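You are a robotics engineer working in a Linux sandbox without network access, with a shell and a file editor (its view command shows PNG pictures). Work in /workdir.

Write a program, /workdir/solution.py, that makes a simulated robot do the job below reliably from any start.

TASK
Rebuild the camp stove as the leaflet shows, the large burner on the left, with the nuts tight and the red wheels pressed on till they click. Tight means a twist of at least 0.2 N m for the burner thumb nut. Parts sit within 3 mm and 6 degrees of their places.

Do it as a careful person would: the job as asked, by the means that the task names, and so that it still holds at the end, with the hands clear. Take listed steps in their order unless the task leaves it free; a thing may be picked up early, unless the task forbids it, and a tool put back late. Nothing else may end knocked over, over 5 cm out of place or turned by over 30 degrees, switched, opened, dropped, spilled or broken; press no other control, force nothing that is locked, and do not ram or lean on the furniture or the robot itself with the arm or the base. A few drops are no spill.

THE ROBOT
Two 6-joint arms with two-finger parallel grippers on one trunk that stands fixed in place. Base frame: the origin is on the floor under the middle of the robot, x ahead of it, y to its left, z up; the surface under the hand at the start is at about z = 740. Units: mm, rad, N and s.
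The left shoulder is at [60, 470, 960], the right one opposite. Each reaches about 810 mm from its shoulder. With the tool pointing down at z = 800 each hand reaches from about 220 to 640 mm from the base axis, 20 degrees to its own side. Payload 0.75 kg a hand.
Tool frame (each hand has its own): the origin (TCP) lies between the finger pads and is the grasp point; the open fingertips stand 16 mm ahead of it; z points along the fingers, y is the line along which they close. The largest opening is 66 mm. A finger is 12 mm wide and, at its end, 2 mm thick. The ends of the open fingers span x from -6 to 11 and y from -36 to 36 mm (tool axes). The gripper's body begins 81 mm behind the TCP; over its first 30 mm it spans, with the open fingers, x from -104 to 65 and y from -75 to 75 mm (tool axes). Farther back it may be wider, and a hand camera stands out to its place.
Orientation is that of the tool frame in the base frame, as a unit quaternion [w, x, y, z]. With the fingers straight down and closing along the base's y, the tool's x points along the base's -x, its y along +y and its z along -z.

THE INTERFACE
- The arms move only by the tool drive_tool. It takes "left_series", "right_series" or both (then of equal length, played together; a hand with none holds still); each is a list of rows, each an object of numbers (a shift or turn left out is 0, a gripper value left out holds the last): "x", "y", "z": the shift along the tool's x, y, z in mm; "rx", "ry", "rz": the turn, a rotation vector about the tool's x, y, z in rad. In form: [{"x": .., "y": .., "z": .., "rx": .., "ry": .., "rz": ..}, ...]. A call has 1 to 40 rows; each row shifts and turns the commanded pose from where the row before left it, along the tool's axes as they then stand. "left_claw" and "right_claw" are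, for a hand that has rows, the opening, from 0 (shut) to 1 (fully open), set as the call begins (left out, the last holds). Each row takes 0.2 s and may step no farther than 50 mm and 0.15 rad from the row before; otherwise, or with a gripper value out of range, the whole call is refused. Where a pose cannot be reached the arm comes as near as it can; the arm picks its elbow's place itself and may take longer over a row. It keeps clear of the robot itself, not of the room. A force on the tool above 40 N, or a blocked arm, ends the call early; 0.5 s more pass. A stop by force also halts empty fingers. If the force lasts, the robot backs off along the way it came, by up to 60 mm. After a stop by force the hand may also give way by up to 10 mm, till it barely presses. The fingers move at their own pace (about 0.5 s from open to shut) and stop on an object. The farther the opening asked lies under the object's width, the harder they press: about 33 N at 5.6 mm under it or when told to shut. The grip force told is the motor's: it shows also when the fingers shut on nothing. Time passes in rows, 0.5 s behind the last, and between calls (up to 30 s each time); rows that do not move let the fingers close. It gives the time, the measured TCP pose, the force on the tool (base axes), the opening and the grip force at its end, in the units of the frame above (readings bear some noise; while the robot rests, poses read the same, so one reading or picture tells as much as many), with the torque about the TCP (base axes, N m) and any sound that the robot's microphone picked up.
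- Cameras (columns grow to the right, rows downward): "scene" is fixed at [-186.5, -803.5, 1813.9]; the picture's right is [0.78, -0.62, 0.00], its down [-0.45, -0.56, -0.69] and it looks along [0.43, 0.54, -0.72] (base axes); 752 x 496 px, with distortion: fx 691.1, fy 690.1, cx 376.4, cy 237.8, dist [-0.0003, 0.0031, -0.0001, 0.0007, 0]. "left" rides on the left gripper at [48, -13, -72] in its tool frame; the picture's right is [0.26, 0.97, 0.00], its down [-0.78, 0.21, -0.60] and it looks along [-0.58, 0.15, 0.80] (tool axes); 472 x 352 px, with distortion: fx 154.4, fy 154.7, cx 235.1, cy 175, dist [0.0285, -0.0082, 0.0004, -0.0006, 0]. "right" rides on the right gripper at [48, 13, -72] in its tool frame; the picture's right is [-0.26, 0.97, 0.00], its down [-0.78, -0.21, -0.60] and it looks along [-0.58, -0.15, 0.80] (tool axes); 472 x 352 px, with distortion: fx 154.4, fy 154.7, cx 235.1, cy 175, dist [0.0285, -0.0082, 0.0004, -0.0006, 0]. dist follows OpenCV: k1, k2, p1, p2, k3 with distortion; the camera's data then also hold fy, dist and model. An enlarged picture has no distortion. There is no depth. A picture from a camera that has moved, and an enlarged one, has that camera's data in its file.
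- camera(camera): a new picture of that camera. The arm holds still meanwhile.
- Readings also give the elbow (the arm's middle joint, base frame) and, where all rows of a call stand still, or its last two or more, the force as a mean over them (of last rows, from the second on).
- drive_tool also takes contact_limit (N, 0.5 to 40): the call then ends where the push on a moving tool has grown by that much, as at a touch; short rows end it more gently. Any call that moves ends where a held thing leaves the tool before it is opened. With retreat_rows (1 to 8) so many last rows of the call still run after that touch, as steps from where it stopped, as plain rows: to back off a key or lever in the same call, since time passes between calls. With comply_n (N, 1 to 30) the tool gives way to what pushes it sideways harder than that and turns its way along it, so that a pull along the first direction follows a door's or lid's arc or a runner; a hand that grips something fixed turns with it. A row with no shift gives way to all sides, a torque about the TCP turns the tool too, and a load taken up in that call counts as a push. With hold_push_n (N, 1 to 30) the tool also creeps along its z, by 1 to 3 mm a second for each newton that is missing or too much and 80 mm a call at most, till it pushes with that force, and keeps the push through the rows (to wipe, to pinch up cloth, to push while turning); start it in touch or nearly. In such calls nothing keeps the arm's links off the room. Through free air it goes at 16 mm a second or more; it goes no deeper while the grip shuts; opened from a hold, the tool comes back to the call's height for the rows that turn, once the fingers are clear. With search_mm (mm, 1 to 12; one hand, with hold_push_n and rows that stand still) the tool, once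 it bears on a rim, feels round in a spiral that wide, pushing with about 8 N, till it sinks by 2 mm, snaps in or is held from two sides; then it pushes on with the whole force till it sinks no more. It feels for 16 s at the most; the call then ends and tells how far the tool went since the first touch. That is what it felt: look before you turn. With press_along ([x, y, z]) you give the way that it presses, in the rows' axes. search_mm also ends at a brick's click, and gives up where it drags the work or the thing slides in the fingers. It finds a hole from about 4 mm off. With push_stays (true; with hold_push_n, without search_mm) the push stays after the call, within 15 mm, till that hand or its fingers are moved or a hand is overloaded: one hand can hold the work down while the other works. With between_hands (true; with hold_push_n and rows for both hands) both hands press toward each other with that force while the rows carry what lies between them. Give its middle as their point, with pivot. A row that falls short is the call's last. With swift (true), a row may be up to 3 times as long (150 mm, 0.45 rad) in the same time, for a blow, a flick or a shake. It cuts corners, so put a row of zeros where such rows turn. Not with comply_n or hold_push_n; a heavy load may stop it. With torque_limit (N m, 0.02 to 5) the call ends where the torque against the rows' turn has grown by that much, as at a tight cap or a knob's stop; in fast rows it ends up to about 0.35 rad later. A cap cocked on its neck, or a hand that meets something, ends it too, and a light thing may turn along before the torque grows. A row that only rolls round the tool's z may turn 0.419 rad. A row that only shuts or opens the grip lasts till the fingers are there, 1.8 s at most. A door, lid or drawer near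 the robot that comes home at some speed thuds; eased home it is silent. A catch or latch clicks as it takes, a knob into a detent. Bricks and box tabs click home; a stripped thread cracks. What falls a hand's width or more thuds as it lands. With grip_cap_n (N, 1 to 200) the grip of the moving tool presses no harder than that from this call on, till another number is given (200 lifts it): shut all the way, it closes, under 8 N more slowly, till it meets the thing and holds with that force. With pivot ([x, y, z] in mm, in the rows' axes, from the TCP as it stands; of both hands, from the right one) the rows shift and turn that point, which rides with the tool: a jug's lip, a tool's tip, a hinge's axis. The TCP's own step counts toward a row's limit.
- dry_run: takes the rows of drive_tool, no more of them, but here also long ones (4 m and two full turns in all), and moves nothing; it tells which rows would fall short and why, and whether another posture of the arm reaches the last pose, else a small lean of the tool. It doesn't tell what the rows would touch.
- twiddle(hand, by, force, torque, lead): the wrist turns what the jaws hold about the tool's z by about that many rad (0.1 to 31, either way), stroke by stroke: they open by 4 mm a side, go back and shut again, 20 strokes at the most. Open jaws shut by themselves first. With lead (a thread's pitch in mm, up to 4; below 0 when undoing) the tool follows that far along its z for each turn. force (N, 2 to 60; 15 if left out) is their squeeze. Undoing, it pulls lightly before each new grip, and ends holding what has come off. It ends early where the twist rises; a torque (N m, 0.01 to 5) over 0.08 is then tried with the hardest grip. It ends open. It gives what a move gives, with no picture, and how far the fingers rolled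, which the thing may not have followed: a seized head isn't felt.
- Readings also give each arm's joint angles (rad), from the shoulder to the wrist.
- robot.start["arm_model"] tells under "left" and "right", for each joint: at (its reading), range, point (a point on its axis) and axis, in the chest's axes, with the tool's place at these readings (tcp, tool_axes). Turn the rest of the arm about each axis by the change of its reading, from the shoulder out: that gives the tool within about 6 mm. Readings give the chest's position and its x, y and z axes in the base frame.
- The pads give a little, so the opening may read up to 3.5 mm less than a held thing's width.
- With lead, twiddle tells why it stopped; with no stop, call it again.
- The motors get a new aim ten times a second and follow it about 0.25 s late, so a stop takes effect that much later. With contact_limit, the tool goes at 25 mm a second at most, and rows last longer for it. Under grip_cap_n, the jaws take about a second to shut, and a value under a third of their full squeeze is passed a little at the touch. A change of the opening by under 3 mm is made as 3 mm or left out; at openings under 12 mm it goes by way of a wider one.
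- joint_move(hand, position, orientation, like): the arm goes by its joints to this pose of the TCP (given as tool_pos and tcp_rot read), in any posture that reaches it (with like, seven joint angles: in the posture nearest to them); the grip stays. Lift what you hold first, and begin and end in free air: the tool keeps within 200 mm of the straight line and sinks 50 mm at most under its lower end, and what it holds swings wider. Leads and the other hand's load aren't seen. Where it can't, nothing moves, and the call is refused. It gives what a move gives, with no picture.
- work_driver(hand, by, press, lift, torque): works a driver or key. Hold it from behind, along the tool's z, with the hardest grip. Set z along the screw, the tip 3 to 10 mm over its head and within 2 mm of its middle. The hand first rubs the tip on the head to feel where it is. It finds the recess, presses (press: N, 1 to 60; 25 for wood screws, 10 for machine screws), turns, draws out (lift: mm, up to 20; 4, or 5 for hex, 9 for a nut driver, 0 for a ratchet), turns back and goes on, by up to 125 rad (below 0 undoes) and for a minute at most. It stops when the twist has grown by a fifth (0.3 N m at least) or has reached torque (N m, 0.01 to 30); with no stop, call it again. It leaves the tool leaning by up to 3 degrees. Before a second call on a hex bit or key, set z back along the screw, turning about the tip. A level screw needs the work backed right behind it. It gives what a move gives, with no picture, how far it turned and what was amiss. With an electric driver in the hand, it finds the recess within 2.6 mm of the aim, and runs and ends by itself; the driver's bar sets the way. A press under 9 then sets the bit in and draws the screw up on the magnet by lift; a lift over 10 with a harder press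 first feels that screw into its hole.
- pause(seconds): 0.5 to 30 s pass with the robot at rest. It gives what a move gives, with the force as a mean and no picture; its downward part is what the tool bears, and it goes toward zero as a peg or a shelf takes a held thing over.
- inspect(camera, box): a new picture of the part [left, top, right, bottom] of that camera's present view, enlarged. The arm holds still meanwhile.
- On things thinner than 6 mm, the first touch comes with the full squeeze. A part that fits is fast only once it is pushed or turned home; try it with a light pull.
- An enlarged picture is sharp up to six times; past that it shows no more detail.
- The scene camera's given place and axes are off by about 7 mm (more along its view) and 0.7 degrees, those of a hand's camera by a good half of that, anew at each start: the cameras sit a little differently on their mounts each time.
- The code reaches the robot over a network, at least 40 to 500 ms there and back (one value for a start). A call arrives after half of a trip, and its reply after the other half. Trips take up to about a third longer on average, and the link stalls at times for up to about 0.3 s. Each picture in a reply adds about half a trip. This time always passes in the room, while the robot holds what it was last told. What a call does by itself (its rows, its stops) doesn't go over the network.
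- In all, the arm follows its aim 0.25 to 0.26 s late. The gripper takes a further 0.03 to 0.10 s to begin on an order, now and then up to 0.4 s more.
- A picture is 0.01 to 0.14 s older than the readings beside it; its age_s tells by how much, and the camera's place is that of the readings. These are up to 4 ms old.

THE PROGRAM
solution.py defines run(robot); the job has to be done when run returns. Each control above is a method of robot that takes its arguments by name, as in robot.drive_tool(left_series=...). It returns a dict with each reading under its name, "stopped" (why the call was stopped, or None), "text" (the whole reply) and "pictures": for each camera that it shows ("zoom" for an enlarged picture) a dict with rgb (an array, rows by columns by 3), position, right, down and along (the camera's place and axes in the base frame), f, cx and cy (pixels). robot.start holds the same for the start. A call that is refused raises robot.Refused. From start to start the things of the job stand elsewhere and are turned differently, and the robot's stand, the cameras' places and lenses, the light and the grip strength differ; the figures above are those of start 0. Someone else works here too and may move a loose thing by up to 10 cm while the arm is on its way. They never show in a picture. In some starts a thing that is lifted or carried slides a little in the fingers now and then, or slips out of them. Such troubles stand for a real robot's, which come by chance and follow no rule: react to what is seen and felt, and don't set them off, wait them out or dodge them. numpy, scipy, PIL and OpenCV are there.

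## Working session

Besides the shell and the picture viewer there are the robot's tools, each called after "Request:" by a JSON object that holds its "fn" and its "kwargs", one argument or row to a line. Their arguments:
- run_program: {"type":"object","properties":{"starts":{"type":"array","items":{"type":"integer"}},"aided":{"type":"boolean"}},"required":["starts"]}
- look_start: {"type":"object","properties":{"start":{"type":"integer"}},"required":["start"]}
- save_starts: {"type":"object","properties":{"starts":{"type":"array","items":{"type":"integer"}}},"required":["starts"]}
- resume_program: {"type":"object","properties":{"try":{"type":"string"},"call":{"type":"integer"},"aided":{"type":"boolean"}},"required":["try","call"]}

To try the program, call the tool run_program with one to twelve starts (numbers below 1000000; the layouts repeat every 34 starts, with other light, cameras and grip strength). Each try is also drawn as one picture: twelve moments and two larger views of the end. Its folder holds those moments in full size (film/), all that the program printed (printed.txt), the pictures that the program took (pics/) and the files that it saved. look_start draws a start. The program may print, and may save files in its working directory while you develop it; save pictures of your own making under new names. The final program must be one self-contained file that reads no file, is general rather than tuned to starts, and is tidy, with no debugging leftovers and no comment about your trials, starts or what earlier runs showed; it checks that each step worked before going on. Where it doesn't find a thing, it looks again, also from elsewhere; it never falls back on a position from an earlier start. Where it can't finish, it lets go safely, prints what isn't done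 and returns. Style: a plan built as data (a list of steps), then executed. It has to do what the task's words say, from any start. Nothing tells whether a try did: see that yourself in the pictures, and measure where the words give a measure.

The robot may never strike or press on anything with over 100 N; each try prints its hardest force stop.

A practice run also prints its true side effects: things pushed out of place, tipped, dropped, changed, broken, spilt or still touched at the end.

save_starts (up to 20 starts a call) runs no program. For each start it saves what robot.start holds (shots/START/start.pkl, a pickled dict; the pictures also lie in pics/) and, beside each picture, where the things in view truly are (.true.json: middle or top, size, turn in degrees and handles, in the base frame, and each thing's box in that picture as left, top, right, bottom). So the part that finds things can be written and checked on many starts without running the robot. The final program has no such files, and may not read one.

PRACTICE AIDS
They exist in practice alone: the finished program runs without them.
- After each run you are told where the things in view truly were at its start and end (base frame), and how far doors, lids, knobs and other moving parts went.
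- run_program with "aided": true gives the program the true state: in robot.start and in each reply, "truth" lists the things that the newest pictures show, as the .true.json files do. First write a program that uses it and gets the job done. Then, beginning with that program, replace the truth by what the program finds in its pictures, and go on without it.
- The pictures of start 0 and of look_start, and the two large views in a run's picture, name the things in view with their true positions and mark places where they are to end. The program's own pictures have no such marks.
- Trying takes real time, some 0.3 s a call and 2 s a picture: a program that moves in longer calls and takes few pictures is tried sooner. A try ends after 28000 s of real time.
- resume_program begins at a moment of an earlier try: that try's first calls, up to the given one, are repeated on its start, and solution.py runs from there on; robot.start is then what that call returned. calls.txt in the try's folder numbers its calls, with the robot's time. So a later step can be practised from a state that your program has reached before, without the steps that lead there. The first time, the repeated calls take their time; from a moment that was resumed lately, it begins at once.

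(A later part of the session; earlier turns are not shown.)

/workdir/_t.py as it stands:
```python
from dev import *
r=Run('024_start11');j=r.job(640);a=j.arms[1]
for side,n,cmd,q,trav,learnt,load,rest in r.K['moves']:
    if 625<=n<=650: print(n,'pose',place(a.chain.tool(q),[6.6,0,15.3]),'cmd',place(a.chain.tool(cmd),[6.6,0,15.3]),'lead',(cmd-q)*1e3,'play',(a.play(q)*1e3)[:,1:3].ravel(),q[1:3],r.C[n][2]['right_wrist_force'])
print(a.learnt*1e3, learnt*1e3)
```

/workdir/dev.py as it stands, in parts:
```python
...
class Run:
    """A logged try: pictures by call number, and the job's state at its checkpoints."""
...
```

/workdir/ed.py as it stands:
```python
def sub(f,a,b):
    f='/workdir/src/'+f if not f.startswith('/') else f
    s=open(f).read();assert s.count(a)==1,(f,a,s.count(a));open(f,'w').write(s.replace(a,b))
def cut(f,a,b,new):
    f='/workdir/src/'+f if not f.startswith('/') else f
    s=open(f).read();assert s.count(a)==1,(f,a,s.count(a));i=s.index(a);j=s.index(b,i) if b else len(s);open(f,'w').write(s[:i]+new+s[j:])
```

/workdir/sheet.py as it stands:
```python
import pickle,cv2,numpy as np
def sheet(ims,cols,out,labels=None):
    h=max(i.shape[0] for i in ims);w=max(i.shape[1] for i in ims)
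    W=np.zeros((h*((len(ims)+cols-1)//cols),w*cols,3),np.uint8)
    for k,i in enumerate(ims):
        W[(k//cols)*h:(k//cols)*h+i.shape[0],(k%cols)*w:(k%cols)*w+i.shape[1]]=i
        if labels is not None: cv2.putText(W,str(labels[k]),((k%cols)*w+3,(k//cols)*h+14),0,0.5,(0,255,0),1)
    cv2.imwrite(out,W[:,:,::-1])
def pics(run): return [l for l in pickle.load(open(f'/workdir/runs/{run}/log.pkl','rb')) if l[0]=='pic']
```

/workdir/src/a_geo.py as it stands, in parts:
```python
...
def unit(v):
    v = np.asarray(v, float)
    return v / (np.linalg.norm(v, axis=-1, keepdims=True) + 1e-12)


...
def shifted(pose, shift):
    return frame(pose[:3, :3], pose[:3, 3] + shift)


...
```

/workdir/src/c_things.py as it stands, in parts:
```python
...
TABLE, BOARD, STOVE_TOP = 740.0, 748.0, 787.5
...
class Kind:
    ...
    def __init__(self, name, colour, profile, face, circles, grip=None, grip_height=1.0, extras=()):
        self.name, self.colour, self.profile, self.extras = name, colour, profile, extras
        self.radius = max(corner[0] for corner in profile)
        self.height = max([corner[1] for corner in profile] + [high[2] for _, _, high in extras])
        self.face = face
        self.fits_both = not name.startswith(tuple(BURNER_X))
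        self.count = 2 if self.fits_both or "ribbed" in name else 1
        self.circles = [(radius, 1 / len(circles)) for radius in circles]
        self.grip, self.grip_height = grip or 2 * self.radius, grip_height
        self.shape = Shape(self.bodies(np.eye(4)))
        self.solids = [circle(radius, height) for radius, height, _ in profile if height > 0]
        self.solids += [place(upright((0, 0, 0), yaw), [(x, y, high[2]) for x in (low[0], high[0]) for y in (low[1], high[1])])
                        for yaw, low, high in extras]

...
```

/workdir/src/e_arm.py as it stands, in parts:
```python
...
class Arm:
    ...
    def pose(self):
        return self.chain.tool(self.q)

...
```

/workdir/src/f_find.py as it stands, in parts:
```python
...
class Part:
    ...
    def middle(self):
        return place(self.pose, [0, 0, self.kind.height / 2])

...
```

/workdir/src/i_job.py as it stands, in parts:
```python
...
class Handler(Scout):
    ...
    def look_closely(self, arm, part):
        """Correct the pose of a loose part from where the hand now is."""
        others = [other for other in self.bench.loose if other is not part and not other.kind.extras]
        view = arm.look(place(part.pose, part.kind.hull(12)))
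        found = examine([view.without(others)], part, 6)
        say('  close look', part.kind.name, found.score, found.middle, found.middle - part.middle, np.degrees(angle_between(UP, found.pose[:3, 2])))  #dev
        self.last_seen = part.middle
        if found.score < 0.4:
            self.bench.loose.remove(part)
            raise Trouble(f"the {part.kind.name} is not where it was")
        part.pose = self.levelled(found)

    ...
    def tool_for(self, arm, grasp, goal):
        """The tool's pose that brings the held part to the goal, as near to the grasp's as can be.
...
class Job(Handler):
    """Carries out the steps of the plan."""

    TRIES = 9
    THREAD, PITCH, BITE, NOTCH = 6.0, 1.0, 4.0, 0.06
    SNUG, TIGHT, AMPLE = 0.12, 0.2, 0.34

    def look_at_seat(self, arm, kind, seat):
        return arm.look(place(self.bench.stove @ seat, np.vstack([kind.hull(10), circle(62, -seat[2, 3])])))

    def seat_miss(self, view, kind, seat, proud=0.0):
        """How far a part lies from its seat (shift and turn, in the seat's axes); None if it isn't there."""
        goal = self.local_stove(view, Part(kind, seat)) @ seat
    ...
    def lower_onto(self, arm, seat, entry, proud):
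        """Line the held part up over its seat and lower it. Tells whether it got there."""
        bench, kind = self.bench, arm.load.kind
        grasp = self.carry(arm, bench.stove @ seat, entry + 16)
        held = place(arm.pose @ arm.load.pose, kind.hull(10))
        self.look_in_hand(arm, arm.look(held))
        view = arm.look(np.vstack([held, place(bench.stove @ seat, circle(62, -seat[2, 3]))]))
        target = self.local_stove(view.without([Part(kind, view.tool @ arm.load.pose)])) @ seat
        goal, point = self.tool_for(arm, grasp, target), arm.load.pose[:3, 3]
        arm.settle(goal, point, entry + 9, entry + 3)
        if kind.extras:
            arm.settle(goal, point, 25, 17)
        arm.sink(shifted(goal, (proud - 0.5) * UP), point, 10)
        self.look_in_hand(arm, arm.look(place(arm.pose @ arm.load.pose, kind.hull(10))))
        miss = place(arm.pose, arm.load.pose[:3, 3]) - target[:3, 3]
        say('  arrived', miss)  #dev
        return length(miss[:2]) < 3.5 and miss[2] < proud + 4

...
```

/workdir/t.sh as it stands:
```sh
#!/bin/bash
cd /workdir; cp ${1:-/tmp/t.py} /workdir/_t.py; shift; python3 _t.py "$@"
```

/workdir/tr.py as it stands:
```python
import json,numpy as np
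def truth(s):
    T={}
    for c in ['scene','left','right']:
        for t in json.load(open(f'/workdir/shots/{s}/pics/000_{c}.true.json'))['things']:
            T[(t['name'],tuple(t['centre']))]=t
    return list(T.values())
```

```bash
cd /workdir; cat > /tmp/t.py <<'E'
from dev import *
R=[]
for s in (9,16,19,20):
    for t in Run(f'027_start{s}').K['trials']:
        if 'above' in t: t['s']=s;R.append(t)
R.sort(key=lambda t:t['above'][0])
line=[]
for t in R:
    mv=t.get('moved',np.zeros(6));bad=t['result']!='ok'
    line.append(f"{t['above'][0]:.1f},{t['above'][1]:.1f} {t['kind'][0]}{t['pace']} {mv[4]*57:.0f}{'!' if bad else ''}")
print(' | '.join(line))
import collections
print(collections.Counter((t['s'],t.get('trouble')) for t in R))
d=np.array([t['above']-[t['offset'],0,26] for t in R]);print(d.mean(0),d.std(0))
d=np.array([t['settled']-[t['offset'],0,43] for t in R]);print(d.mean(0),d.std(0))
E
./t.sh; grep -h TROUBLE runs/027*/say.txt | cut -d']' -f2 | cut -c1-70| sort | uniq -c; awk '{n=substr($1,2)+0; if(n>=60&&n<=95)print}' runs/027_start16/say.txt | grep "in hand\|down\|gripped\|TROUBLE" | cut -c1-130
```

```text
-4.7,0.3 l1 0 | -3.9,0.9 s1 -0 | -3.6,-0.1 l1 1 | -3.5,0.2 l5 -0 | -3.4,0.3 s1 -0 | -3.4,0.2 s5 0 | -3.2,0.1 s5 0 | -3.1,-0.2 s1 -0 | -3.0,0.4 s1 -1 | -2.9,-1.6 l1 -1 | -2.7,-0.9 l5 -0 | -2.7,-0.2 l1 -0 | -2.7,-0.9 l5 0 | -2.5,-0.7 l1 1 | -2.5,0.5 l1 -0 | -2.5,0.2 s1 0 | -2.4,0.1 s1 0 | -2.3,-0.4 l1 -2 | -2.2,-0.1 s1 -0 | -2.2,1.4 l1 -3 | -2.2,1.0 l1 0 | -2.1,0.3 s1 -2 | -2.1,-1.3 s1 1 | -2.1,0.4 l5 0 | -2.1,0.1 l5 1 | -2.0,-0.3 s1 0 | -1.9,-0.3 s1 0 | -1.9,-1.5 s1 1 | -1.9,0.5 s1 0 | -1.9,0.3 l1 0 | -1.7,-1.0 s1 0 | -1.6,0.1 l5 -0 | -1.6,1.1 s1 -1 | -1.5,0.1 l5 -0 | -1.4,-0.1 s1 0 | -1.3,0.5 l1 1 | -1.3,-0.8 s5 -0 | -1.2,-0.2 s5 1! | -1.1,1.5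 s5 -0 | -1.0,-0.5 s5 0 | -1.0,-0.8 l5 -1 | -1.0,-0.0 l5 -0 | -0.9,-0.0 l1 0 | -0.9,-0.2 s5 -1 | -0.8,-1.6 l5 -0 | -0.6,1.6 l5 0 | -0.6,-0.1 s5 0 | -0.5,-0.2 s1 -0 | -0.2,0.6 s5 -0 | -0.2,0.6 l5 12! | -0.1,0.1 s1 0 | -0.0,0.3 s1 -0 | -0.0,-0.3 s1 -0 | 0.2,0.9 s5 -0 | 0.2,0.0 s1 -0 | 0.3,0.1 l5 25! | 0.5,-0.8 l5 0 | 0.6,-0.4 l5 0 | 0.7,-0.4 l1 -0 | 0.9,0.8 s1 -0 | 0.9,-0.4 l5 27! | 1.1,-0.2 s5 -0 | 1.2,0.7 l5 -0 | 1.5,-0.5 s5 -0 | 1.6,-0.7 l1 0 | 1.6,0.7 s1 0 | 1.7,-0.3 l1 21! | 1.7,-0.1 s5 2 | 1.8,0.7 s1 28! | 2.0,-0.0 s5 42! | 2.1,-1.8 l1 26! | 2.1,0.0 l1 21! | 2.5,-0.2 s5 17! | 2.5,-0.2 s5 27! | 2.6,-0.6 s1 1 | 2.8,-0.6 l1 26! | 2.9,-0.5 l1 27! | 3.0,-0.1 s1 27! | 3.1,0.8 s1 30! | 3.1,-2.0 l5 38! | 3.1,0.6 s5 34! | 3.2,1.0 s1 42! | 4.0,-0.1 l5 22! | 4.2,0.7 s1 40! | 4.3,0.3 s5 35! | 4.9,-0.1 s1 27!
Counter({(20, None): 20, (19, None): 13, (9, None): 13, (16, None): 13, (16, 'the large ribbed ring has tipped in the fingers'): 6, (19, 'the small ribbed ring has tipped in the fingers'): 4, (20, 'the small ribbed ring has tipped in the fingers'): 4, (19, 'the large ribbed ring has tipped in the fingers'): 3, (9, 'the large ribbed ring is not where it was'): 2, (9, 'the small ribbed ring has tipped in the fingers'): 2, (16, 'the small ribbed ring has tipped in the fingers'): 2, (19, 'the left arm stopped: stopped in row 4 (left hand): the held thing left the tool; the commanded pose is now the measured one'): 1, (16, 'the left arm stopped: stopped in row 4 (left hand): the held thing left the tool; the commanded pose is now the measured one'): 1, (19, 'the small ribbed ring is not where it was'): 1, (20, 'the large ribbed ring has tipped in the fingers'): 1})
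[ 0.08 -0.04 -0.08] [0.75 0.7  1.62]
[-0.08 -0.06  3.76] [0.48 0.47 2.37]
      1  TROUBLE the large dish has tipped in the fingers
     10  TROUBLE the large ribbed ring has tipped in the fingers
     11  TROUBLE the large ribbed ring is not where it was
      1  TROUBLE the left arm stopped: stopped in row 1 (left hand): the held 
      2  TROUBLE the left arm stopped: stopped in row 4 (left hand): the held 
      1  TROUBLE the right arm stopped: stopped in row 4 (right hand): the hel
     12  TROUBLE the small ribbed ring has tipped in the fingers
      3  TROUBLE the small ribbed ring is not where it was
[77 172s]   down [-2.22 -0.72  0.04] [-3.9  2.   5.6]
[78 173s]   gripped 32.80 33.20 [-1.2  -0.39  0.48]
[82 180s]   in hand 0.56 0.56 0.56 243 [ 0.65  0.3   0.01  0.43 -0.31 -0.  ] 32.80
[86 188s]   down [ 4.6  -4.26 25.5 ] [-5.   6.6 19. ]
[87 188s]   in hand 0.12 0.13 0.44 201 [-7.44 -0.4   1.76 -0.69 27.21  0.1 ] 32.20
[87 188s] TROUBLE the large dish has tipped in the fingers
```

```bash
cd /workdir; grep -B2 "not where it was" runs/027_start9/say.txt | grep "close look" | cut -c1-120 | head -5; grep -h -B3 -A9 "held thing left" runs/027_start19/say.txt runs/027_start16/say.txt | grep -v "local stove\|way cost\|refound" | cut -c1-135 | head -40; grep -h caught runs/027*/say.txt
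```

```text
[138 265s]   close look large ribbed ring 0.37 [483.44  67.71 811.35] [ 0.85 -0.64  2.45] 4.75
[151 299s]   close look large ribbed ring 0.36 [483.1   67.94 811.55] [ 0.35 -0.38  2.65] 4.62
[164 333s]   close look large ribbed ring 0.40 [482.81  67.81 810.76] [ 0.09 -0.71  1.86] 0.83
[177 368s]   close look large ribbed ring 0.35 [482.08  69.58 816.93] [-0.66  1.24  8.03] 7.21
[252 490s]   close look large ribbed ring 0.37 [482.74  69.04 816.02] [0.02 0.43 7.12] 7.76
[418 884s]   close look large ribbed ring 0.49 [517.95   1.64 810.11] [0.42 0.02 1.21] 0.28
[421 891s]   down [-0.36 -0.55  0.71] [ 1.7 -2.   3.9]
[422 892s]   gripped 53.30 54 [-0.37 -0.43  0.29]
[424 896s] TROUBLE the left arm stopped: stopped in row 4 (left hand): the held thing left the tool; the commanded pose is now the meas
[435 929s]   on seat large ribbed ring 0.49 [ 0.2  -0.76  1.31  0.02  0.12 -0.  ]
[435 929s] fetch small ribbed ring right Grasp 0.15 [ 487.51 -313.91  751.57] direct
[438 941s]   close look small ribbed ring 0.66 [ 486.84 -313.73  752.99] [-0.67  0.18  1.42] 0.22
[441 948s]   down [0.62 0.24 1.22] [0.9 0.7 4.3]
[442 950s]   gripped 40.70 40 [0.3  0.36 0.81]
--
[646 1374s]   close look small ribbed ring 0.67 [ 517.16 -291.68  752.87] [-2.84 -1.68  0.87] 0.42
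[649 1381s]   down [ 0.16  0.15 -0.7 ] [1.8 1.4 2.9]
[650 1382s]   gripped 40.70 40 [-0.05 -0.16 -1.2 ]
[652 1386s] TROUBLE the right arm stopped: stopped in row 4 (right hand): the held thing left the tool; the commanded pose is now the m
[661 1404s]   on seat small ribbed ring 0.12 [-0.23  0.16 -8.27 -0.31 -0.5   0.01]
[663 1408s]   on seat small ribbed ring 0.10 [-0.16  0.14 -1.49 -0.61  2.66  0.  ]
[665 1414s]   on seat small ribbed ring 0.09 [ 1.27 -0.77 -1.88  1.93 -0.23  0.01]
[667 1419s]   part small ribbed ring [ 514.41 -289.89  753.02] 1.04 0.73
--
[145 321s]   close look large ribbed ring 0.77 [476.42 162.48 753.41] [0.93 0.17 0.33] 0.36
[148 327s]   down [ 2.65 -0.51  0.68] [-8.1  3.5  2.8]
[149 328s]   gripped 53.80 54 [ 3.33 -0.52  0.64]
[151 331s] TROUBLE the left arm stopped: stopped in row 1 (left hand): the held thing left the tool; the commanded pose is now the meas
[162 363s]   on seat large ribbed ring 0.07 [ 0.23  0.28 -4.32 -1.19  2.53 -0.  ]
[164 367s]   on seat large ribbed ring 0.07 [-0.7   0.21 -4.77 -1.31  1.14  0.  ]
[166 373s]   on seat large ribbed ring 0.07 [ 0.07 -0.67  2.49 -0.29 -1.78 -0.  ]
[168 378s]   part large ribbed ring [477.75 163.13 754.25] 0.46 0.76
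--
[313 710s]   close look large ribbed ring 0.43 [537.16   1.22 810.45] [ 1.24 -0.26  1.55] 2.36
[316 716s]   down [ 1.22 -0.11  0.23] [ 3.1 -1.7  3.4]
[317 718s]   gripped 53.20 54 [ 0.21 -1.1  -0.63]
[319 722s] TROUBLE the left arm stopped: stopped in row 4 (left hand): the held thing left the tool; the commanded pose is now the meas
[330 755s]   on seat large ribbed ring 0.45 [-0.46 -0.79  1.12  0.14  0.06 -0.  ]
[332 758s]   close look large ribbed ring 0.44 [536.12   1.54 809.97] [-0.29  0.14  1.07] 0.17
[335 764s]   down [-0.15  0.42  0.25] [ 3.7 -2.2  3.3]
[336 766s]   gripped 53.20 54 [-0.43  0.45 -0.11]
[340 771s]   in hand 0.71 0.71 0.71 172 [-0.79  0.    0.19  0.27  0.11  0.  ] 53.20
```

```bash
cd /workdir; cat > _e.py <<'E'
from ed import *
sub('c_things.py','''        self.fits_both =''','''        self.rides_post = 8 < profile[0][0] < 15
        self.fits_both =''')
sub('i_job.py','''        """Line the held part up over its seat and lower it. Tells whether it got there."""''','''        """Line the held part up over its seat and lower it. Tells whether it got there.

        A hand that meets resistance drifts away from its shoulder, so a part for the post is aimed a little short:
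        the post's cone then centres it instead of tipping it.
        """''')
sub('i_job.py','''        goal, point = self.tool_for(arm, grasp, target), arm.load.pose[:3, 3]
''','''        short = self.SHORT * kind.rides_post * unit((arm.shoulder - target[:3, 3]) * [1, 1, 0])
        goal, point = self.tool_for(arm, grasp, shifted(target, short)), arm.load.pose[:3, 3]
''')
sub('i_job.py','''    TRIES = 9
''','''    TRIES, SHORT = 9, 2.2
''')
sub('i_job.py','''        if found.score < 0.4:
            self.bench.loose.remove(part)''','''        if found.score < (0.4 if part.middle[2] < STOVE_TOP + 15 else 0.3):
            self.bench.loose.remove(part)''')
E
python3 _e.py && python3 build.py dev; grep "(\|\[\|D" /tmp/o3 | cut -c1-220; wc -l /tmp/o3
```

```text
2010 lines
11 9 l15 r75D(s dish 16)>r56 l15 r30 l15 r30 l15 r30 l15 r42 l30 r42 l15 r30 l15 -
14 52 l80(l dish 20)>r80 r30 l0>r80 r30 l0>r80 r30 l15>r80 r30 l0(l plate 13)>r80 r30 r80 l42 r70 l30 l70 -
18 8 l0 r15 l0 r15 l0 r55D>r42 l0 r15 l0 r15 l0 r15 l0 r15 l-15 -
21 9 l42 r60D(s dish 14)>r50 l50 r0 l50 r0 l50 r15 r50 r15 l50 r15 l42 r15 l15 -
28 7 l65D(l dish 14)>l42 r42 l15 r0 l15 r30 l15 r0 l15 r0 l15 r15 l42 r0 l15 -
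34 /tmp/o3
```

Request:
{"fn": "run_program", "kwargs": {
  "starts": [14,15,18,21,22,24,25,27,28,29,30,31]
}}

```text
start 14: the program ran to its end; ended at 255 s after 134 calls; force stops 0; side effects: none; picture: runs/028_start14/film.png
truly, at the start (base frame, mm): stove body middle [560.0, -9.0, 792.0], turned 175.0 degrees; large burner dish middle [746.0, 217.0, 754.0], turned -47.0 degrees; large ribbed ring middle [585.0, 198.0, 752.0], turned 109.0 degrees; large plain ring middle [471.0, 291.0, 752.0], turned -88.0 degrees; large ribbed ring middle [561.0, 295.0, 752.0], turned -88.0 degrees; large burner plate middle [354.0, 430.0, 744.0], turned -153.0 degrees; pan support middle [677.0, 422.0, 781.0], turned 163.0 degrees; small burner dish middle [475.0, -339.0, 754.0], turned -55.0 degrees; small ribbed ring middle [548.0, -201.0, 752.0], turned -57.0 degrees; small plain ring middle [457.0, -172.0, 744.0], turned 75.0 degrees; small ribbed ring middle [589.0, -350.0, 752.0], turned -15.0 degrees; small burner plate middle [418.0, -441.0, 752.0], turned 70.0 degrees; pan support middle [726.0, -399.0, 779.0], turned -30.0 degrees; burner thumb nut middle [503.0, 420.0, 752.0], turned -173.0 degrees; gas control wheel middle [381.0, 345.0, 748.0], turned 108.0 degrees; burner thumb nut middle [523.0, -501.0, 746.0], turned -120.0 degrees
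truly, at the end (base frame, mm): stove body middle [560.0, -9.0, 792.0], turned 175.0 degrees; large burner dish middle [750.0, 217.0, 753.0], turned -47.0 degrees; large ribbed ring middle [585.0, 198.0, 752.0], turned 109.0 degrees; large plain ring middle [471.0, 291.0, 752.0], turned -88.0 degrees; large ribbed ring middle [561.0, 295.0, 752.0], turned -88.0 degrees; large burner plate middle [354.0, 430.0, 744.0], turned -153.0 degrees; pan support middle [677.0, 422.0, 781.0], turned 163.0 degrees; small burner dish middle [475.0, -339.0, 754.0], turned -55.0 degrees; small ribbed ring middle [548.0, -201.0, 752.0], turned -57.0 degrees; small plain ring middle [457.0, -172.0, 744.0], turned 75.0 degrees; small ribbed ring middle [589.0, -350.0, 752.0], turned -15.0 degrees; small burner plate middle [418.0, -441.0, 752.0], turned 70.0 degrees; pan support middle [726.0, -399.0, 779.0], turned -30.0 degrees; burner thumb nut middle [503.0, 420.0, 752.0], turned -173.0 degrees; gas control wheel middle [381.0, 345.0, 748.0], turned 108.0 degrees; burner thumb nut middle [523.0, -501.0, 746.0], turned -120.0 degrees
fit the large dish as layer 1: out of the left arm's reach
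fit the large dish as layer 1: out of the left arm's reach
fit the large dish as layer 1: no hand can bring the large dish to its place
fit the large dish as layer 1: no hand can bring the large dish to its place
fit the large dish as layer 1: no hand can bring the large dish to its place
fit the large dish as layer 1: no hand can bring the large dish to its place
fit the large dish as layer 1: no hand can bring the large dish to its place
fit the large dish as layer 1: no hand can bring the large dish to its place
fit the large dish as layer 1: no hand can bring the large dish to its place
not done: fit the large dish as layer 1
not done: fit the small dish as layer 1
not done: fit the large ribbed ring as layer 2
not done: fit the small ribbed ring as layer 2
not done: fit the large plain ring as layer 3
not done: fit the small plain ring as layer 3
not done: fit the large ribbed ring as layer 4
not done: fit the small ribbed ring as layer 4
not done: fit the large plate as layer 5
not done: fit the small plate as layer 5
not done: screw the thumb nut tight on the large burner
not done: screw the thumb nut tight on the small burner
not done: set a pan support round the large burner
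not done: set a pan support round the small burner
not done: press a red wheel on for the large burner
not done: press a red wheel on for the small burner
not done: check the pan support of the large burner
not done: check the pan support of the small burner

start 15: the program ran to its end; ended at 1570 s after 880 calls; force stops 0; side effects: none; picture: runs/028_start15/film.png
truly, at the start (base frame, mm): stove body middle [430.0, -137.0, 792.0], turned 179.0 degrees; large burner dish middle [304.0, 38.0, 746.0], turned 80.0 degrees; large ribbed ring middle [411.0, 124.0, 752.0], turned -167.0 degrees; large plain ring middle [321.0, 218.0, 752.0], turned 47.0 degrees; large ribbed ring middle [425.0, 237.0, 752.0], turned -90.0 degrees; large burner plate middle [577.0, 159.0, 752.0], turned 138.0 degrees; pan support middle [616.0, 305.0, 780.0], turned -40.0 degrees; small burner dish middle [602.0, -328.0, 754.0], turned 5.0 degrees; small ribbed ring middle [463.0, -301.0, 752.0], turned 45.0 degrees; small plain ring middle [307.0, -401.0, 752.0], turned -164.0 degrees; small ribbed ring middle [407.0, -389.0, 752.0], turned 38.0 degrees; small burner plate middle [332.0, -528.0, 750.0], turned 52.0 degrees; pan support middle [613.0, -479.0, 779.0], turned 8.0 degrees; burner thumb nut middle [441.0, 393.0, 746.0], turned 85.0 degrees; gas control wheel middle [303.0, 297.0, 756.0], turned -110.0 degrees; burner thumb nut middle [453.0, -483.0, 754.0], turned -82.0 degrees
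truly, at the end (base frame, mm): stove body middle [431.0, -137.0, 792.0], turned 179.0 degrees; large burner dish middle [510.0, -153.0, 799.0], turned 49.0 degrees; pan support middle [351.0, -152.0, 821.0], turned -91.0 degrees; small burner dish middle [350.0, -151.0, 799.0], turned 62.0 degrees; small ribbed ring middle [350.0, -151.0, 809.0], turned 54.0 degrees; small plain ring middle [350.0, -151.0, 817.0], turned -157.0 degrees; small ribbed ring middle [350.0, -151.0, 825.0], turned 43.0 degrees; small burner plate middle [350.0, -150.0, 833.0], turned 125.0 degrees; pan support middle [511.0, -152.0, 821.0], turned 89.0 degrees; burner thumb nut middle [351.0, -151.0, 842.0], turned 51.0 degrees; gas control wheel middle [512.0, -63.0, 800.0], turned -62.0 degrees; gas control wheel middle [352.0, -61.0, 800.0], turned -39.0 degrees; small burner board middle [454.0, -395.0, 744.0], turned -90.0 degrees; large burner board middle [450.0, 235.0, 744.0], turned -90.0 degrees
The stove is rebuilt.

start 18: the program ran to its end; ended at 1478 s after 776 calls; force stops 0; side effects: none; picture: runs/028_start18/film.png
truly, at the start (base frame, mm): stove body middle [465.0, 25.0, 792.0], turned -90.0 degrees; large burner dish middle [553.0, 270.0, 754.0], turned -89.0 degrees; large ribbed ring middle [424.0, 260.0, 752.0], turned -104.0 degrees; large plain ring middle [279.0, 109.0, 744.0], turned -3.0 degrees; large ribbed ring middle [439.0, 343.0, 752.0], turned -89.0 degrees; large burner plate middle [334.0, 290.0, 752.0], turned 43.0 degrees; pan support middle [603.0, 411.0, 781.0], turned -57.0 degrees; small burner dish middle [293.0, -182.0, 754.0], turned -96.0 degrees; small ribbed ring middle [430.0, -189.0, 752.0], turned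 -63.0 degrees; small plain ring middle [612.0, -92.0, 744.0], turned -75.0 degrees; small ribbed ring middle [448.0, -282.0, 752.0], turned -25.0 degrees; small burner plate middle [304.0, -44.0, 744.0], turned -15.0 degrees; pan support middle [638.0, -304.0, 778.0], turned -104.0 degrees; burner thumb nut middle [423.0, 458.0, 754.0], turned 11.0 degrees; gas control wheel middle [271.0, 425.0, 748.0], turned 154.0 degrees; burner thumb nut middle [389.0, -446.0, 746.0], turned 117.0 degrees
truly, at the end (base frame, mm): stove body middle [461.0, 28.0, 792.0], turned -89.0 degrees; large burner dish middle [474.0, 107.0, 799.0], turned -106.0 degrees; large ribbed ring middle [474.0, 108.0, 825.0], turned -139.0 degrees; large plain ring middle [474.0, 108.0, 817.0], turned 16.0 degrees; large ribbed ring middle [474.0, 108.0, 809.0], turned -112.0 degrees; large burner plate middle [474.0, 108.0, 833.0], turned 37.0 degrees; pan support middle [474.0, 109.0, 821.0], turned -89.0 degrees; small burner dish middle [478.0, -52.0, 799.0], turned 127.0 degrees; small ribbed ring middle [478.0, -52.0, 809.0], turned -77.0 degrees; small plain ring middle [478.0, -52.0, 817.0], turned 13.0 degrees; small ribbed ring middle [478.0, -52.0, 825.0], turned -51.0 degrees; small burner plate middle [477.0, -52.0, 832.0], turned -7.0 degrees; pan support middle [479.0, -51.0, 821.0], turned -88.0 degrees; burner thumb nut middle [474.0, 108.0, 843.0], turned -10.0 degrees; gas control wheel middle [384.0, 106.0, 800.0], turned 167.0 degrees; burner thumb nut middle [478.0, -52.0, 842.0], turned 17.0 degrees
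The stove is rebuilt.

start 21: the program ran to its end; ended at 1647 s after 867 calls; force stops 0; side effects: none; picture: runs/028_start21/film.png
truly, at the start (base frame, mm): stove body middle [515.0, -75.0, 792.0], turned -90.0 degrees; large burner dish middle [588.0, 163.0, 754.0], turned -90.0 degrees; large ribbed ring middle [473.0, 135.0, 752.0], turned -28.0 degrees; large plain ring middle [346.0, 297.0, 752.0], turned -74.0 degrees; large ribbed ring middle [457.0, 256.0, 752.0], turned -85.0 degrees; large burner plate middle [317.0, 119.0, 748.0], turned 139.0 degrees; pan support middle [648.0, 309.0, 781.0], turned -51.0 degrees; small burner dish middle [676.0, -152.0, 746.0], turned -7.0 degrees; small ribbed ring middle [475.0, -310.0, 752.0], turned 167.0 degrees; small plain ring middle [392.0, -542.0, 744.0], turned -131.0 degrees; small ribbed ring middle [446.0, -420.0, 752.0], turned 154.0 degrees; small burner plate middle [350.0, 11.0, 744.0], turned 36.0 degrees; pan support middle [664.0, -447.0, 780.0], turned -12.0 degrees; burner thumb nut middle [460.0, 346.0, 754.0], turned 13.0 degrees; gas control wheel middle [371.0, 389.0, 748.0], turned -82.0 degrees; burner thumb nut middle [461.0, -548.0, 746.0], turned -58.0 degrees
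truly, at the end (base frame, mm): stove body middle [514.0, -75.0, 792.0], turned -90.0 degrees; large burner dish middle [530.0, 5.0, 799.0], turned -110.0 degrees; large ribbed ring middle [530.0, 5.0, 809.0], turned 2.0 degrees; large plain ring middle [530.0, 5.0, 817.0], turned -166.0 degrees; large burner plate middle [530.0, 5.0, 833.0], turned 136.0 degrees; pan support middle [531.0, 4.0, 821.0], turned -91.0 degrees; small burner dish middle [528.0, -155.0, 799.0], turned 11.0 degrees; small ribbed ring middle [529.0, -155.0, 809.0], turned 170.0 degrees; small plain ring middle [528.0, -155.0, 817.0], turned -90.0 degrees; small ribbed ring middle [529.0, -156.0, 825.0], turned 154.0 degrees; small burner plate middle [528.0, -155.0, 833.0], turned 13.0 degrees; pan support middle [530.0, -155.0, 821.0], turned -1.0 degrees; burner thumb nut middle [530.0, 5.0, 843.0], turned -115.0 degrees; gas control wheel middle [440.0, 5.0, 800.0], turned 146.0 degrees; burner thumb nut middle [529.0, -155.0, 843.0], turned -17.0 degrees; gas control wheel middle [439.0, -155.0, 800.0], turned -145.0 degrees
The stove is rebuilt.

start 22: the program ran to its end; ended at 1626 s after 955 calls; force stops 0; side effects: none; picture: runs/028_start22/film.png
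truly, at the start (base frame, mm): stove body middle [489.0, 17.0, 792.0], turned -7.0 degrees; large burner dish middle [650.0, 258.0, 754.0], turned 19.0 degrees; large ribbed ring middle [488.0, 200.0, 752.0], turned -90.0 degrees; large plain ring middle [370.0, 324.0, 752.0], turned -55.0 degrees; large ribbed ring middle [475.0, 287.0, 752.0], turned -90.0 degrees; large burner plate middle [392.0, 200.0, 752.0], turned -90.0 degrees; pan support middle [614.0, 418.0, 779.0], turned -180.0 degrees; small burner dish middle [651.0, -180.0, 752.0], turned -27.0 degrees; small ribbed ring middle [495.0, -217.0, 752.0], turned -56.0 degrees; small plain ring middle [329.0, -154.0, 744.0], turned 91.0 degrees; small ribbed ring middle [516.0, -321.0, 752.0], turned -40.0 degrees; small burner plate middle [414.0, -212.0, 752.0], turned 121.0 degrees; pan support middle [691.0, -383.0, 781.0], turned 71.0 degrees; burner thumb nut middle [520.0, 435.0, 746.0], turned -95.0 degrees; gas control wheel middle [378.0, 418.0, 754.0], turned -151.0 degrees; burner thumb nut middle [461.0, -481.0, 746.0], turned -77.0 degrees
truly, at the end (base frame, mm): stove body middle [489.0, 21.0, 792.0], turned -6.0 degrees; large burner dish middle [410.0, 45.0, 799.0], turned -12.0 degrees; large ribbed ring middle [410.0, 44.0, 825.0], turned -117.0 degrees; large plain ring middle [410.0, 45.0, 817.0], turned -85.0 degrees; large ribbed ring middle [410.0, 44.0, 809.0], turned -119.0 degrees; large burner plate middle [411.0, 43.0, 833.0], turned -105.0 degrees; pan support middle [571.0, 27.0, 821.0], turned 84.0 degrees; small burner dish middle [570.0, 29.0, 799.0], turned -35.0 degrees; small ribbed ring middle [569.0, 29.0, 809.0], turned -74.0 degrees; small plain ring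 middle [569.0, 29.0, 817.0], turned 91.0 degrees; small ribbed ring middle [570.0, 29.0, 825.0], turned -72.0 degrees; small burner plate middle [570.0, 30.0, 833.0], turned 41.0 degrees; pan support middle [410.0, 44.0, 821.0], turned 85.0 degrees; burner thumb nut middle [570.0, 28.0, 843.0], turned 138.0 degrees; burner thumb nut middle [410.0, 44.0, 843.0], turned -89.0 degrees; gas control wheel middle [561.0, -61.0, 800.0], turned 54.0 degrees
The stove is rebuilt.

start 24: the program ran to its end; ended at 2188 s after 1017 calls; force stops 0; side effects: none; picture: runs/028_start24/film.png
truly, at the start (base frame, mm): stove body middle [565.0, -75.0, 792.0], turned -90.0 degrees; large burner dish middle [640.0, 164.0, 754.0], turned -97.0 degrees; large ribbed ring middle [522.0, 173.0, 752.0], turned -157.0 degrees; large plain ring middle [411.0, 235.0, 752.0], turned 121.0 degrees; large ribbed ring middle [537.0, 252.0, 752.0], turned -97.0 degrees; large burner plate middle [393.0, -43.0, 744.0], turned 24.0 degrees; pan support middle [756.0, 315.0, 778.0], turned -165.0 degrees; small burner dish middle [678.0, -297.0, 754.0], turned 179.0 degrees; small ribbed ring middle [515.0, -319.0, 752.0], turned 137.0 degrees; small plain ring middle [401.0, -150.0, 744.0], turned 144.0 degrees; small ribbed ring middle [599.0, -359.0, 752.0], turned -172.0 degrees; small burner plate middle [415.0, -542.0, 748.0], turned 37.0 degrees; pan support middle [683.0, -464.0, 781.0], turned -13.0 degrees; burner thumb nut middle [523.0, 365.0, 754.0], turned 43.0 degrees; gas control wheel middle [452.0, 381.0, 756.0], turned -174.0 degrees; burner thumb nut middle [551.0, -480.0, 754.0], turned 80.0 degrees
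truly, at the end (base frame, mm): stove body middle [567.0, -76.0, 792.0], turned -90.0 degrees; large burner dish middle [581.0, 4.0, 799.0], turned -139.0 degrees; large ribbed ring middle [580.0, 3.0, 809.0], turned -120.0 degrees; large plain ring middle [581.0, 3.0, 817.0], turned 169.0 degrees; large ribbed ring middle [581.0, 3.0, 825.0], turned -74.0 degrees; large burner plate middle [580.0, 3.0, 833.0], turned -6.0 degrees; pan support middle [582.0, 4.0, 821.0], turned -180.0 degrees; small burner dish middle [583.0, -156.0, 799.0], turned -169.0 degrees; small ribbed ring middle [581.0, -156.0, 825.0], turned 86.0 degrees; small plain ring middle [582.0, -156.0, 817.0], turned -158.0 degrees; small ribbed ring middle [582.0, -156.0, 809.0], turned -162.0 degrees; small burner plate middle [581.0, -156.0, 833.0], turned 170.0 degrees; pan support middle [584.0, -157.0, 821.0], turned -90.0 degrees; burner thumb nut middle [581.0, 4.0, 843.0], turned 45.0 degrees; gas control wheel middle [491.0, 3.0, 800.0], turned -143.0 degrees; burner thumb nut middle [582.0, -156.0, 842.0], turned 33.0 degrees
set a pan support round the small burner: the right arm does not get there
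set a pan support round the small burner: no pan support is to be seen
The stove is rebuilt.

start 25: the program ran to its end; ended at 1711 s after 1002 calls; force stops 0; side effects: none; picture: runs/028_start25/film.png
truly, at the start (base frame, mm): stove body middle [575.0, 102.0, 792.0], turned 179.0 degrees; large burner dish middle [710.0, 289.0, 754.0], turned 172.0 degrees; large ribbed ring middle [612.0, 291.0, 752.0], turned -91.0 degrees; large plain ring middle [397.0, 412.0, 749.0], turned 5.0 degrees; large ribbed ring middle [504.0, 393.0, 752.0], turned 23.0 degrees; large burner plate middle [398.0, 306.0, 751.0], turned -19.0 degrees; pan support middle [741.0, 488.0, 778.0], turned -62.0 degrees; small burner dish middle [696.0, -174.0, 754.0], turned 91.0 degrees; small ribbed ring middle [548.0, -161.0, 752.0], turned 131.0 degrees; small plain ring middle [464.0, -197.0, 752.0], turned 158.0 degrees; small ribbed ring middle [562.0, -256.0, 752.0], turned 149.0 degrees; small burner plate middle [387.0, -108.0, 749.0], turned 117.0 degrees; pan support middle [686.0, -306.0, 781.0], turned -13.0 degrees; burner thumb nut middle [579.0, 560.0, 746.0], turned 0.0 degrees; gas control wheel middle [406.0, 513.0, 748.0], turned 11.0 degrees; burner thumb nut middle [513.0, -397.0, 746.0], turned -32.0 degrees
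truly, at the end (base frame, mm): stove body middle [575.0, 103.0, 792.0], turned 178.0 degrees; large burner dish middle [655.0, 85.0, 799.0], turned -179.0 degrees; large ribbed ring middle [654.0, 85.0, 809.0], turned -63.0 degrees; large plain ring middle [654.0, 85.0, 817.0], turned 90.0 degrees; large ribbed ring middle [653.0, 84.0, 825.0], turned 65.0 degrees; large burner plate middle [655.0, 84.0, 833.0], turned 75.0 degrees; pan support middle [654.0, 85.0, 821.0], turned -92.0 degrees; small burner dish middle [495.0, 91.0, 799.0], turned 143.0 degrees; small ribbed ring middle [495.0, 91.0, 809.0], turned 94.0 degrees; small plain ring middle [495.0, 91.0, 817.0], turned -136.0 degrees; small ribbed ring middle [494.0, 90.0, 825.0], turned -164.0 degrees; small burner plate middle [495.0, 90.0, 833.0], turned 94.0 degrees; pan support middle [494.0, 91.0, 821.0], turned -2.0 degrees; burner thumb nut middle [654.0, 85.0, 843.0], turned -136.0 degrees; gas control wheel middle [498.0, 181.0, 800.0], turned 57.0 degrees; burner thumb nut middle [494.0, 91.0, 843.0], turned 43.0 degrees
fit the small ribbed ring as layer 2: the right arm stopped: stopped in row 4 (right hand): the held thing left the tool; the commanded pose is now the measured one
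The stove is rebuilt.

start 27: the program ran to its end; ended at 1676 s after 882 calls; force stops 0; side effects: none; picture: runs/028_start27/film.png
truly, at the start (base frame, mm): stove body middle [515.0, -125.0, 792.0], turned -90.0 degrees; large burner dish middle [644.0, 275.0, 754.0], turned -171.0 degrees; large ribbed ring middle [440.0, 78.0, 752.0], turned 2.0 degrees; large plain ring middle [331.0, 41.0, 744.0], turned -24.0 degrees; large ribbed ring middle [515.0, 231.0, 752.0], turned -137.0 degrees; large burner plate middle [344.0, -72.0, 744.0], turned -68.0 degrees; pan support middle [374.0, 323.0, 778.0], turned 46.0 degrees; small burner dish middle [601.0, -363.0, 754.0], turned -89.0 degrees; small ribbed ring middle [501.0, -351.0, 752.0], turned -89.0 degrees; small plain ring middle [343.0, -242.0, 744.0], turned 9.0 degrees; small ribbed ring middle [496.0, -431.0, 752.0], turned -150.0 degrees; small burner plate middle [372.0, -308.0, 751.0], turned 89.0 degrees; pan support middle [593.0, -567.0, 780.0], turned 78.0 degrees; burner thumb nut middle [365.0, 128.0, 754.0], turned -3.0 degrees; gas control wheel middle [313.0, 128.0, 748.0], turned 75.0 degrees; burner thumb nut middle [466.0, -554.0, 754.0], turned 161.0 degrees
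truly, at the end (base frame, mm): stove body middle [514.0, -124.0, 792.0], turned -91.0 degrees; large burner dish middle [531.0, -45.0, 799.0], turned -165.0 degrees; large ribbed ring middle [531.0, -44.0, 809.0], turned 39.0 degrees; large plain ring middle [531.0, -44.0, 817.0], turned -31.0 degrees; large ribbed ring middle [531.0, -45.0, 825.0], turned 135.0 degrees; large burner plate middle [530.0, -44.0, 833.0], turned -38.0 degrees; pan support middle [532.0, -45.0, 821.0], turned 89.0 degrees; small burner dish middle [527.0, -204.0, 799.0], turned -73.0 degrees; small ribbed ring middle [527.0, -204.0, 825.0], turned -108.0 degrees; small plain ring middle [528.0, -204.0, 817.0], turned 96.0 degrees; small ribbed ring middle [527.0, -204.0, 809.0], turned -138.0 degrees; small burner plate middle [528.0, -203.0, 833.0], turned 52.0 degrees; pan support middle [529.0, -204.0, 821.0], turned 179.0 degrees; burner thumb nut middle [531.0, -44.0, 843.0], turned -39.0 degrees; gas control wheel middle [441.0, -43.0, 800.0], turned 58.0 degrees; burner thumb nut middle [528.0, -204.0, 843.0], turned 161.0 degrees
screw the thumb nut tight on the large burner: the fingers missed the thumb nut
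The stove is rebuilt.

start 28: the program ran to its end; ended at 1652 s after 892 calls; force stops 0; side effects: none; picture: runs/028_start28/film.png
truly, at the start (base frame, mm): stove body middle [465.0, -25.0, 792.0], turned -90.0 degrees; large burner dish middle [629.0, 53.0, 746.0], turned 3.0 degrees; large ribbed ring middle [503.0, 224.0, 752.0], turned -84.0 degrees; large plain ring middle [385.0, 350.0, 752.0], turned 49.0 degrees; large ribbed ring middle [481.0, 309.0, 752.0], turned -84.0 degrees; large burner plate middle [358.0, 194.0, 751.0], turned -5.0 degrees; pan support middle [693.0, 273.0, 778.0], turned 0.0 degrees; small burner dish middle [630.0, -148.0, 746.0], turned -174.0 degrees; small ribbed ring middle [382.0, -231.0, 752.0], turned 23.0 degrees; small plain ring middle [673.0, -384.0, 744.0], turned -12.0 degrees; small ribbed ring middle [424.0, -301.0, 752.0], turned 82.0 degrees; small burner plate middle [288.0, -215.0, 750.0], turned -91.0 degrees; pan support middle [514.0, -470.0, 780.0], turned -1.0 degrees; burner thumb nut middle [504.0, 387.0, 754.0], turned 50.0 degrees; gas control wheel middle [297.0, 338.0, 748.0], turned 123.0 degrees; burner thumb nut middle [327.0, -495.0, 746.0], turned 70.0 degrees
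truly, at the end (base frame, mm): stove body middle [467.0, -26.0, 792.0], turned -91.0 degrees; large burner dish middle [483.0, 55.0, 799.0], turned -33.0 degrees; large ribbed ring middle [483.0, 55.0, 809.0], turned -114.0 degrees; pan support middle [484.0, 53.0, 821.0], turned -1.0 degrees; small burner dish middle [480.0, -105.0, 799.0], turned -162.0 degrees; small ribbed ring middle [480.0, -105.0, 825.0], turned -31.0 degrees; small plain ring middle [480.0, -105.0, 817.0], turned 87.0 degrees; small ribbed ring middle [479.0, -105.0, 809.0], turned 86.0 degrees; small burner plate middle [480.0, -105.0, 833.0], turned 65.0 degrees; pan support middle [480.0, -105.0, 821.0], turned 89.0 degrees; burner thumb nut middle [480.0, -106.0, 843.0], turned -170.0 degrees; gas control wheel middle [390.0, -104.0, 800.0], turned 57.0 degrees; small burner board middle [450.0, -335.0, 744.0], turned -90.0 degrees; large burner board middle [508.0, 309.0, 744.0], turned -84.0 degrees
The stove is rebuilt.

start 29: the program ran to its end; ended at 1910 s after 1117 calls; force stops 0; side effects: none; picture: runs/028_start29/film.png
truly, at the start (base frame, mm): stove body middle [513.0, -11.0, 792.0], turned 0.0 degrees; large burner dish middle [564.0, 272.0, 754.0], turned -8.0 degrees; large ribbed ring middle [438.0, 250.0, 752.0], turned -90.0 degrees; large plain ring middle [424.0, 150.0, 744.0], turned 0.0 degrees; large ribbed ring middle [425.0, 337.0, 752.0], turned -90.0 degrees; large burner plate middle [300.0, 197.0, 750.0], turned -163.0 degrees; pan support middle [607.0, 429.0, 779.0], turned -149.0 degrees; small burner dish middle [566.0, -186.0, 754.0], turned 107.0 degrees; small ribbed ring middle [438.0, -200.0, 752.0], turned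 -90.0 degrees; small plain ring middle [429.0, -395.0, 752.0], turned -32.0 degrees; small ribbed ring middle [413.0, -310.0, 752.0], turned -177.0 degrees; small burner plate middle [348.0, -281.0, 752.0], turned -28.0 degrees; pan support middle [569.0, -416.0, 779.0], turned 115.0 degrees; burner thumb nut middle [414.0, 477.0, 746.0], turned -2.0 degrees; gas control wheel middle [268.0, 397.0, 748.0], turned 159.0 degrees; burner thumb nut middle [464.0, -458.0, 746.0], turned 43.0 degrees
truly, at the end (base frame, mm): stove body middle [509.0, 0.0, 792.0], turned 2.0 degrees; large burner dish middle [429.0, 11.0, 799.0], turned -33.0 degrees; large ribbed ring middle [428.0, 11.0, 809.0], turned -109.0 degrees; large plain ring middle [429.0, 11.0, 817.0], turned -4.0 degrees; large ribbed ring middle [429.0, 11.0, 825.0], turned -168.0 degrees; large burner plate middle [429.0, 11.0, 833.0], turned -139.0 degrees; pan support middle [589.0, 17.0, 821.0], turned -178.0 degrees; small burner dish middle [589.0, 18.0, 799.0], turned 79.0 degrees; small ribbed ring middle [588.0, 18.0, 809.0], turned -156.0 degrees; small plain ring middle [589.0, 18.0, 817.0], turned -98.0 degrees; small ribbed ring middle [588.0, 18.0, 825.0], turned 83.0 degrees; small burner plate middle [588.0, 19.0, 832.0], turned -169.0 degrees; pan support middle [430.0, 12.0, 821.0], turned -177.0 degrees; burner thumb nut middle [588.0, 18.0, 842.0], turned 168.0 degrees; gas control wheel middle [592.0, -72.0, 801.0], turned 114.0 degrees; burner thumb nut middle [428.0, 11.0, 843.0], turned 19.0 degrees
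fit the small ribbed ring as layer 4: the small ribbed ring is not where it was
screw the thumb nut tight on the small burner: the left arm stopped: stopped in row 3 (left hand): the held thing left the tool; the commanded pose is now the measured one
The stove is rebuilt.

start 30: the program ran to its end; ended at 1724 s after 945 calls; force stops 0; side effects: none; picture: runs/028_start30/film.png
truly, at the start (base frame, mm): stove body middle [507.0, -167.0, 792.0], turned -5.0 degrees; large burner dish middle [669.0, 85.0, 752.0], turned -164.0 degrees; large ribbed ring middle [498.0, 116.0, 752.0], turned -84.0 degrees; large plain ring middle [509.0, 9.0, 744.0], turned -78.0 degrees; large ribbed ring middle [476.0, 201.0, 752.0], turned -84.0 degrees; large burner plate middle [329.0, 311.0, 751.0], turned 93.0 degrees; pan support middle [634.0, 269.0, 781.0], turned -91.0 degrees; small burner dish middle [588.0, -363.0, 754.0], turned -90.0 degrees; small ribbed ring middle [426.0, -375.0, 752.0], turned 89.0 degrees; small plain ring middle [331.0, -579.0, 744.0], turned 142.0 degrees; small ribbed ring middle [475.0, -437.0, 752.0], turned -90.0 degrees; small burner plate middle [337.0, -331.0, 750.0], turned 101.0 degrees; pan support middle [614.0, -509.0, 781.0], turned 50.0 degrees; burner thumb nut middle [467.0, 329.0, 752.0], turned -178.0 degrees; gas control wheel middle [398.0, 186.0, 756.0], turned 146.0 degrees; burner thumb nut middle [423.0, -435.0, 754.0], turned -153.0 degrees
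truly, at the end (base frame, mm): stove body middle [512.0, -165.0, 792.0], turned -4.0 degrees; large burner dish middle [434.0, -144.0, 799.0], turned -159.0 degrees; large ribbed ring middle [434.0, -145.0, 809.0], turned -152.0 degrees; large plain ring middle [434.0, -145.0, 817.0], turned -59.0 degrees; large ribbed ring middle [434.0, -145.0, 825.0], turned -173.0 degrees; large burner plate middle [434.0, -144.0, 833.0], turned -11.0 degrees; pan support middle [435.0, -145.0, 821.0], turned 176.0 degrees; small burner dish middle [593.0, -157.0, 799.0], turned -71.0 degrees; small ribbed ring middle [594.0, -157.0, 809.0], turned 164.0 degrees; small plain ring middle [593.0, -156.0, 817.0], turned 96.0 degrees; small ribbed ring middle [592.0, -157.0, 825.0], turned -38.0 degrees; small burner plate middle [592.0, -156.0, 833.0], turned -55.0 degrees; pan support middle [593.0, -155.0, 821.0], turned 86.0 degrees; burner thumb nut middle [433.0, -145.0, 843.0], turned 6.0 degrees; gas control wheel middle [586.0, -246.0, 800.0], turned 106.0 degrees; burner thumb nut middle [593.0, -156.0, 843.0], turned 147.0 degrees
fit the small ribbed ring as layer 2: the right arm stopped: stopped in row 4 (right hand): the held thing left the tool; the commanded pose is now the measured one
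The stove is rebuilt.

start 31: the program ran to its end; ended at 1783 s after 983 calls; force stops 1, the hardest at 40 N; side effects: none; picture: runs/028_start31/film.png
truly, at the start (base frame, mm): stove body middle [518.0, -12.0, 792.0], turned -165.0 degrees; large burner dish middle [669.0, 215.0, 753.0], turned -73.0 degrees; large ribbed ring middle [498.0, 188.0, 752.0], turned -91.0 degrees; large plain ring middle [426.0, 308.0, 752.0], turned 91.0 degrees; large ribbed ring middle [512.0, 312.0, 752.0], turned -132.0 degrees; large burner plate middle [402.0, 190.0, 752.0], turned -91.0 degrees; pan support middle [686.0, 369.0, 778.0], turned -122.0 degrees; small burner dish middle [642.0, -231.0, 754.0], turned -112.0 degrees; small ribbed ring middle [508.0, -243.0, 752.0], turned -89.0 degrees; small plain ring middle [323.0, -395.0, 744.0], turned -7.0 degrees; small ribbed ring middle [457.0, -348.0, 752.0], turned -12.0 degrees; small burner plate middle [369.0, -209.0, 752.0], turned 108.0 degrees; pan support middle [702.0, -378.0, 778.0], turned 132.0 degrees; burner thumb nut middle [563.0, 454.0, 746.0], turned 110.0 degrees; gas control wheel middle [451.0, 447.0, 748.0], turned -137.0 degrees; burner thumb nut middle [566.0, -486.0, 746.0], turned 165.0 degrees
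truly, at the end (base frame, mm): stove body middle [519.0, -11.0, 792.0], turned -166.0 degrees; large burner dish middle [600.0, -6.0, 799.0], turned -101.0 degrees; large ribbed ring middle [600.0, -6.0, 809.0], turned -45.0 degrees; large plain ring middle [600.0, -6.0, 817.0], turned 3.0 degrees; large ribbed ring middle [599.0, -6.0, 825.0], turned -109.0 degrees; large burner plate middle [600.0, -6.0, 833.0], turned -51.0 degrees; pan support middle [601.0, -8.0, 821.0], turned -166.0 degrees; small burner dish middle [445.0, -45.0, 799.0], turned -93.0 degrees; small ribbed ring middle [445.0, -45.0, 809.0], turned -78.0 degrees; small plain ring middle [445.0, -46.0, 817.0], turned -93.0 degrees; small ribbed ring middle [445.0, -45.0, 825.0], turned -8.0 degrees; small burner plate middle [445.0, -45.0, 833.0], turned 166.0 degrees; pan support middle [445.0, -45.0, 821.0], turned -166.0 degrees; burner thumb nut middle [600.0, -7.0, 843.0], turned 75.0 degrees; gas control wheel middle [578.0, 81.0, 800.0], turned -113.0 degrees; burner thumb nut middle [445.0, -45.0, 842.0], turned 163.0 degrees
fit the small plain ring as layer 3: the right arm stopped: stopped in row 1 (right hand): the force on the tool passed its limit at 40 N (the readings are from after the stop); the commanded pose is now the measured one
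The stove is rebuilt.
```

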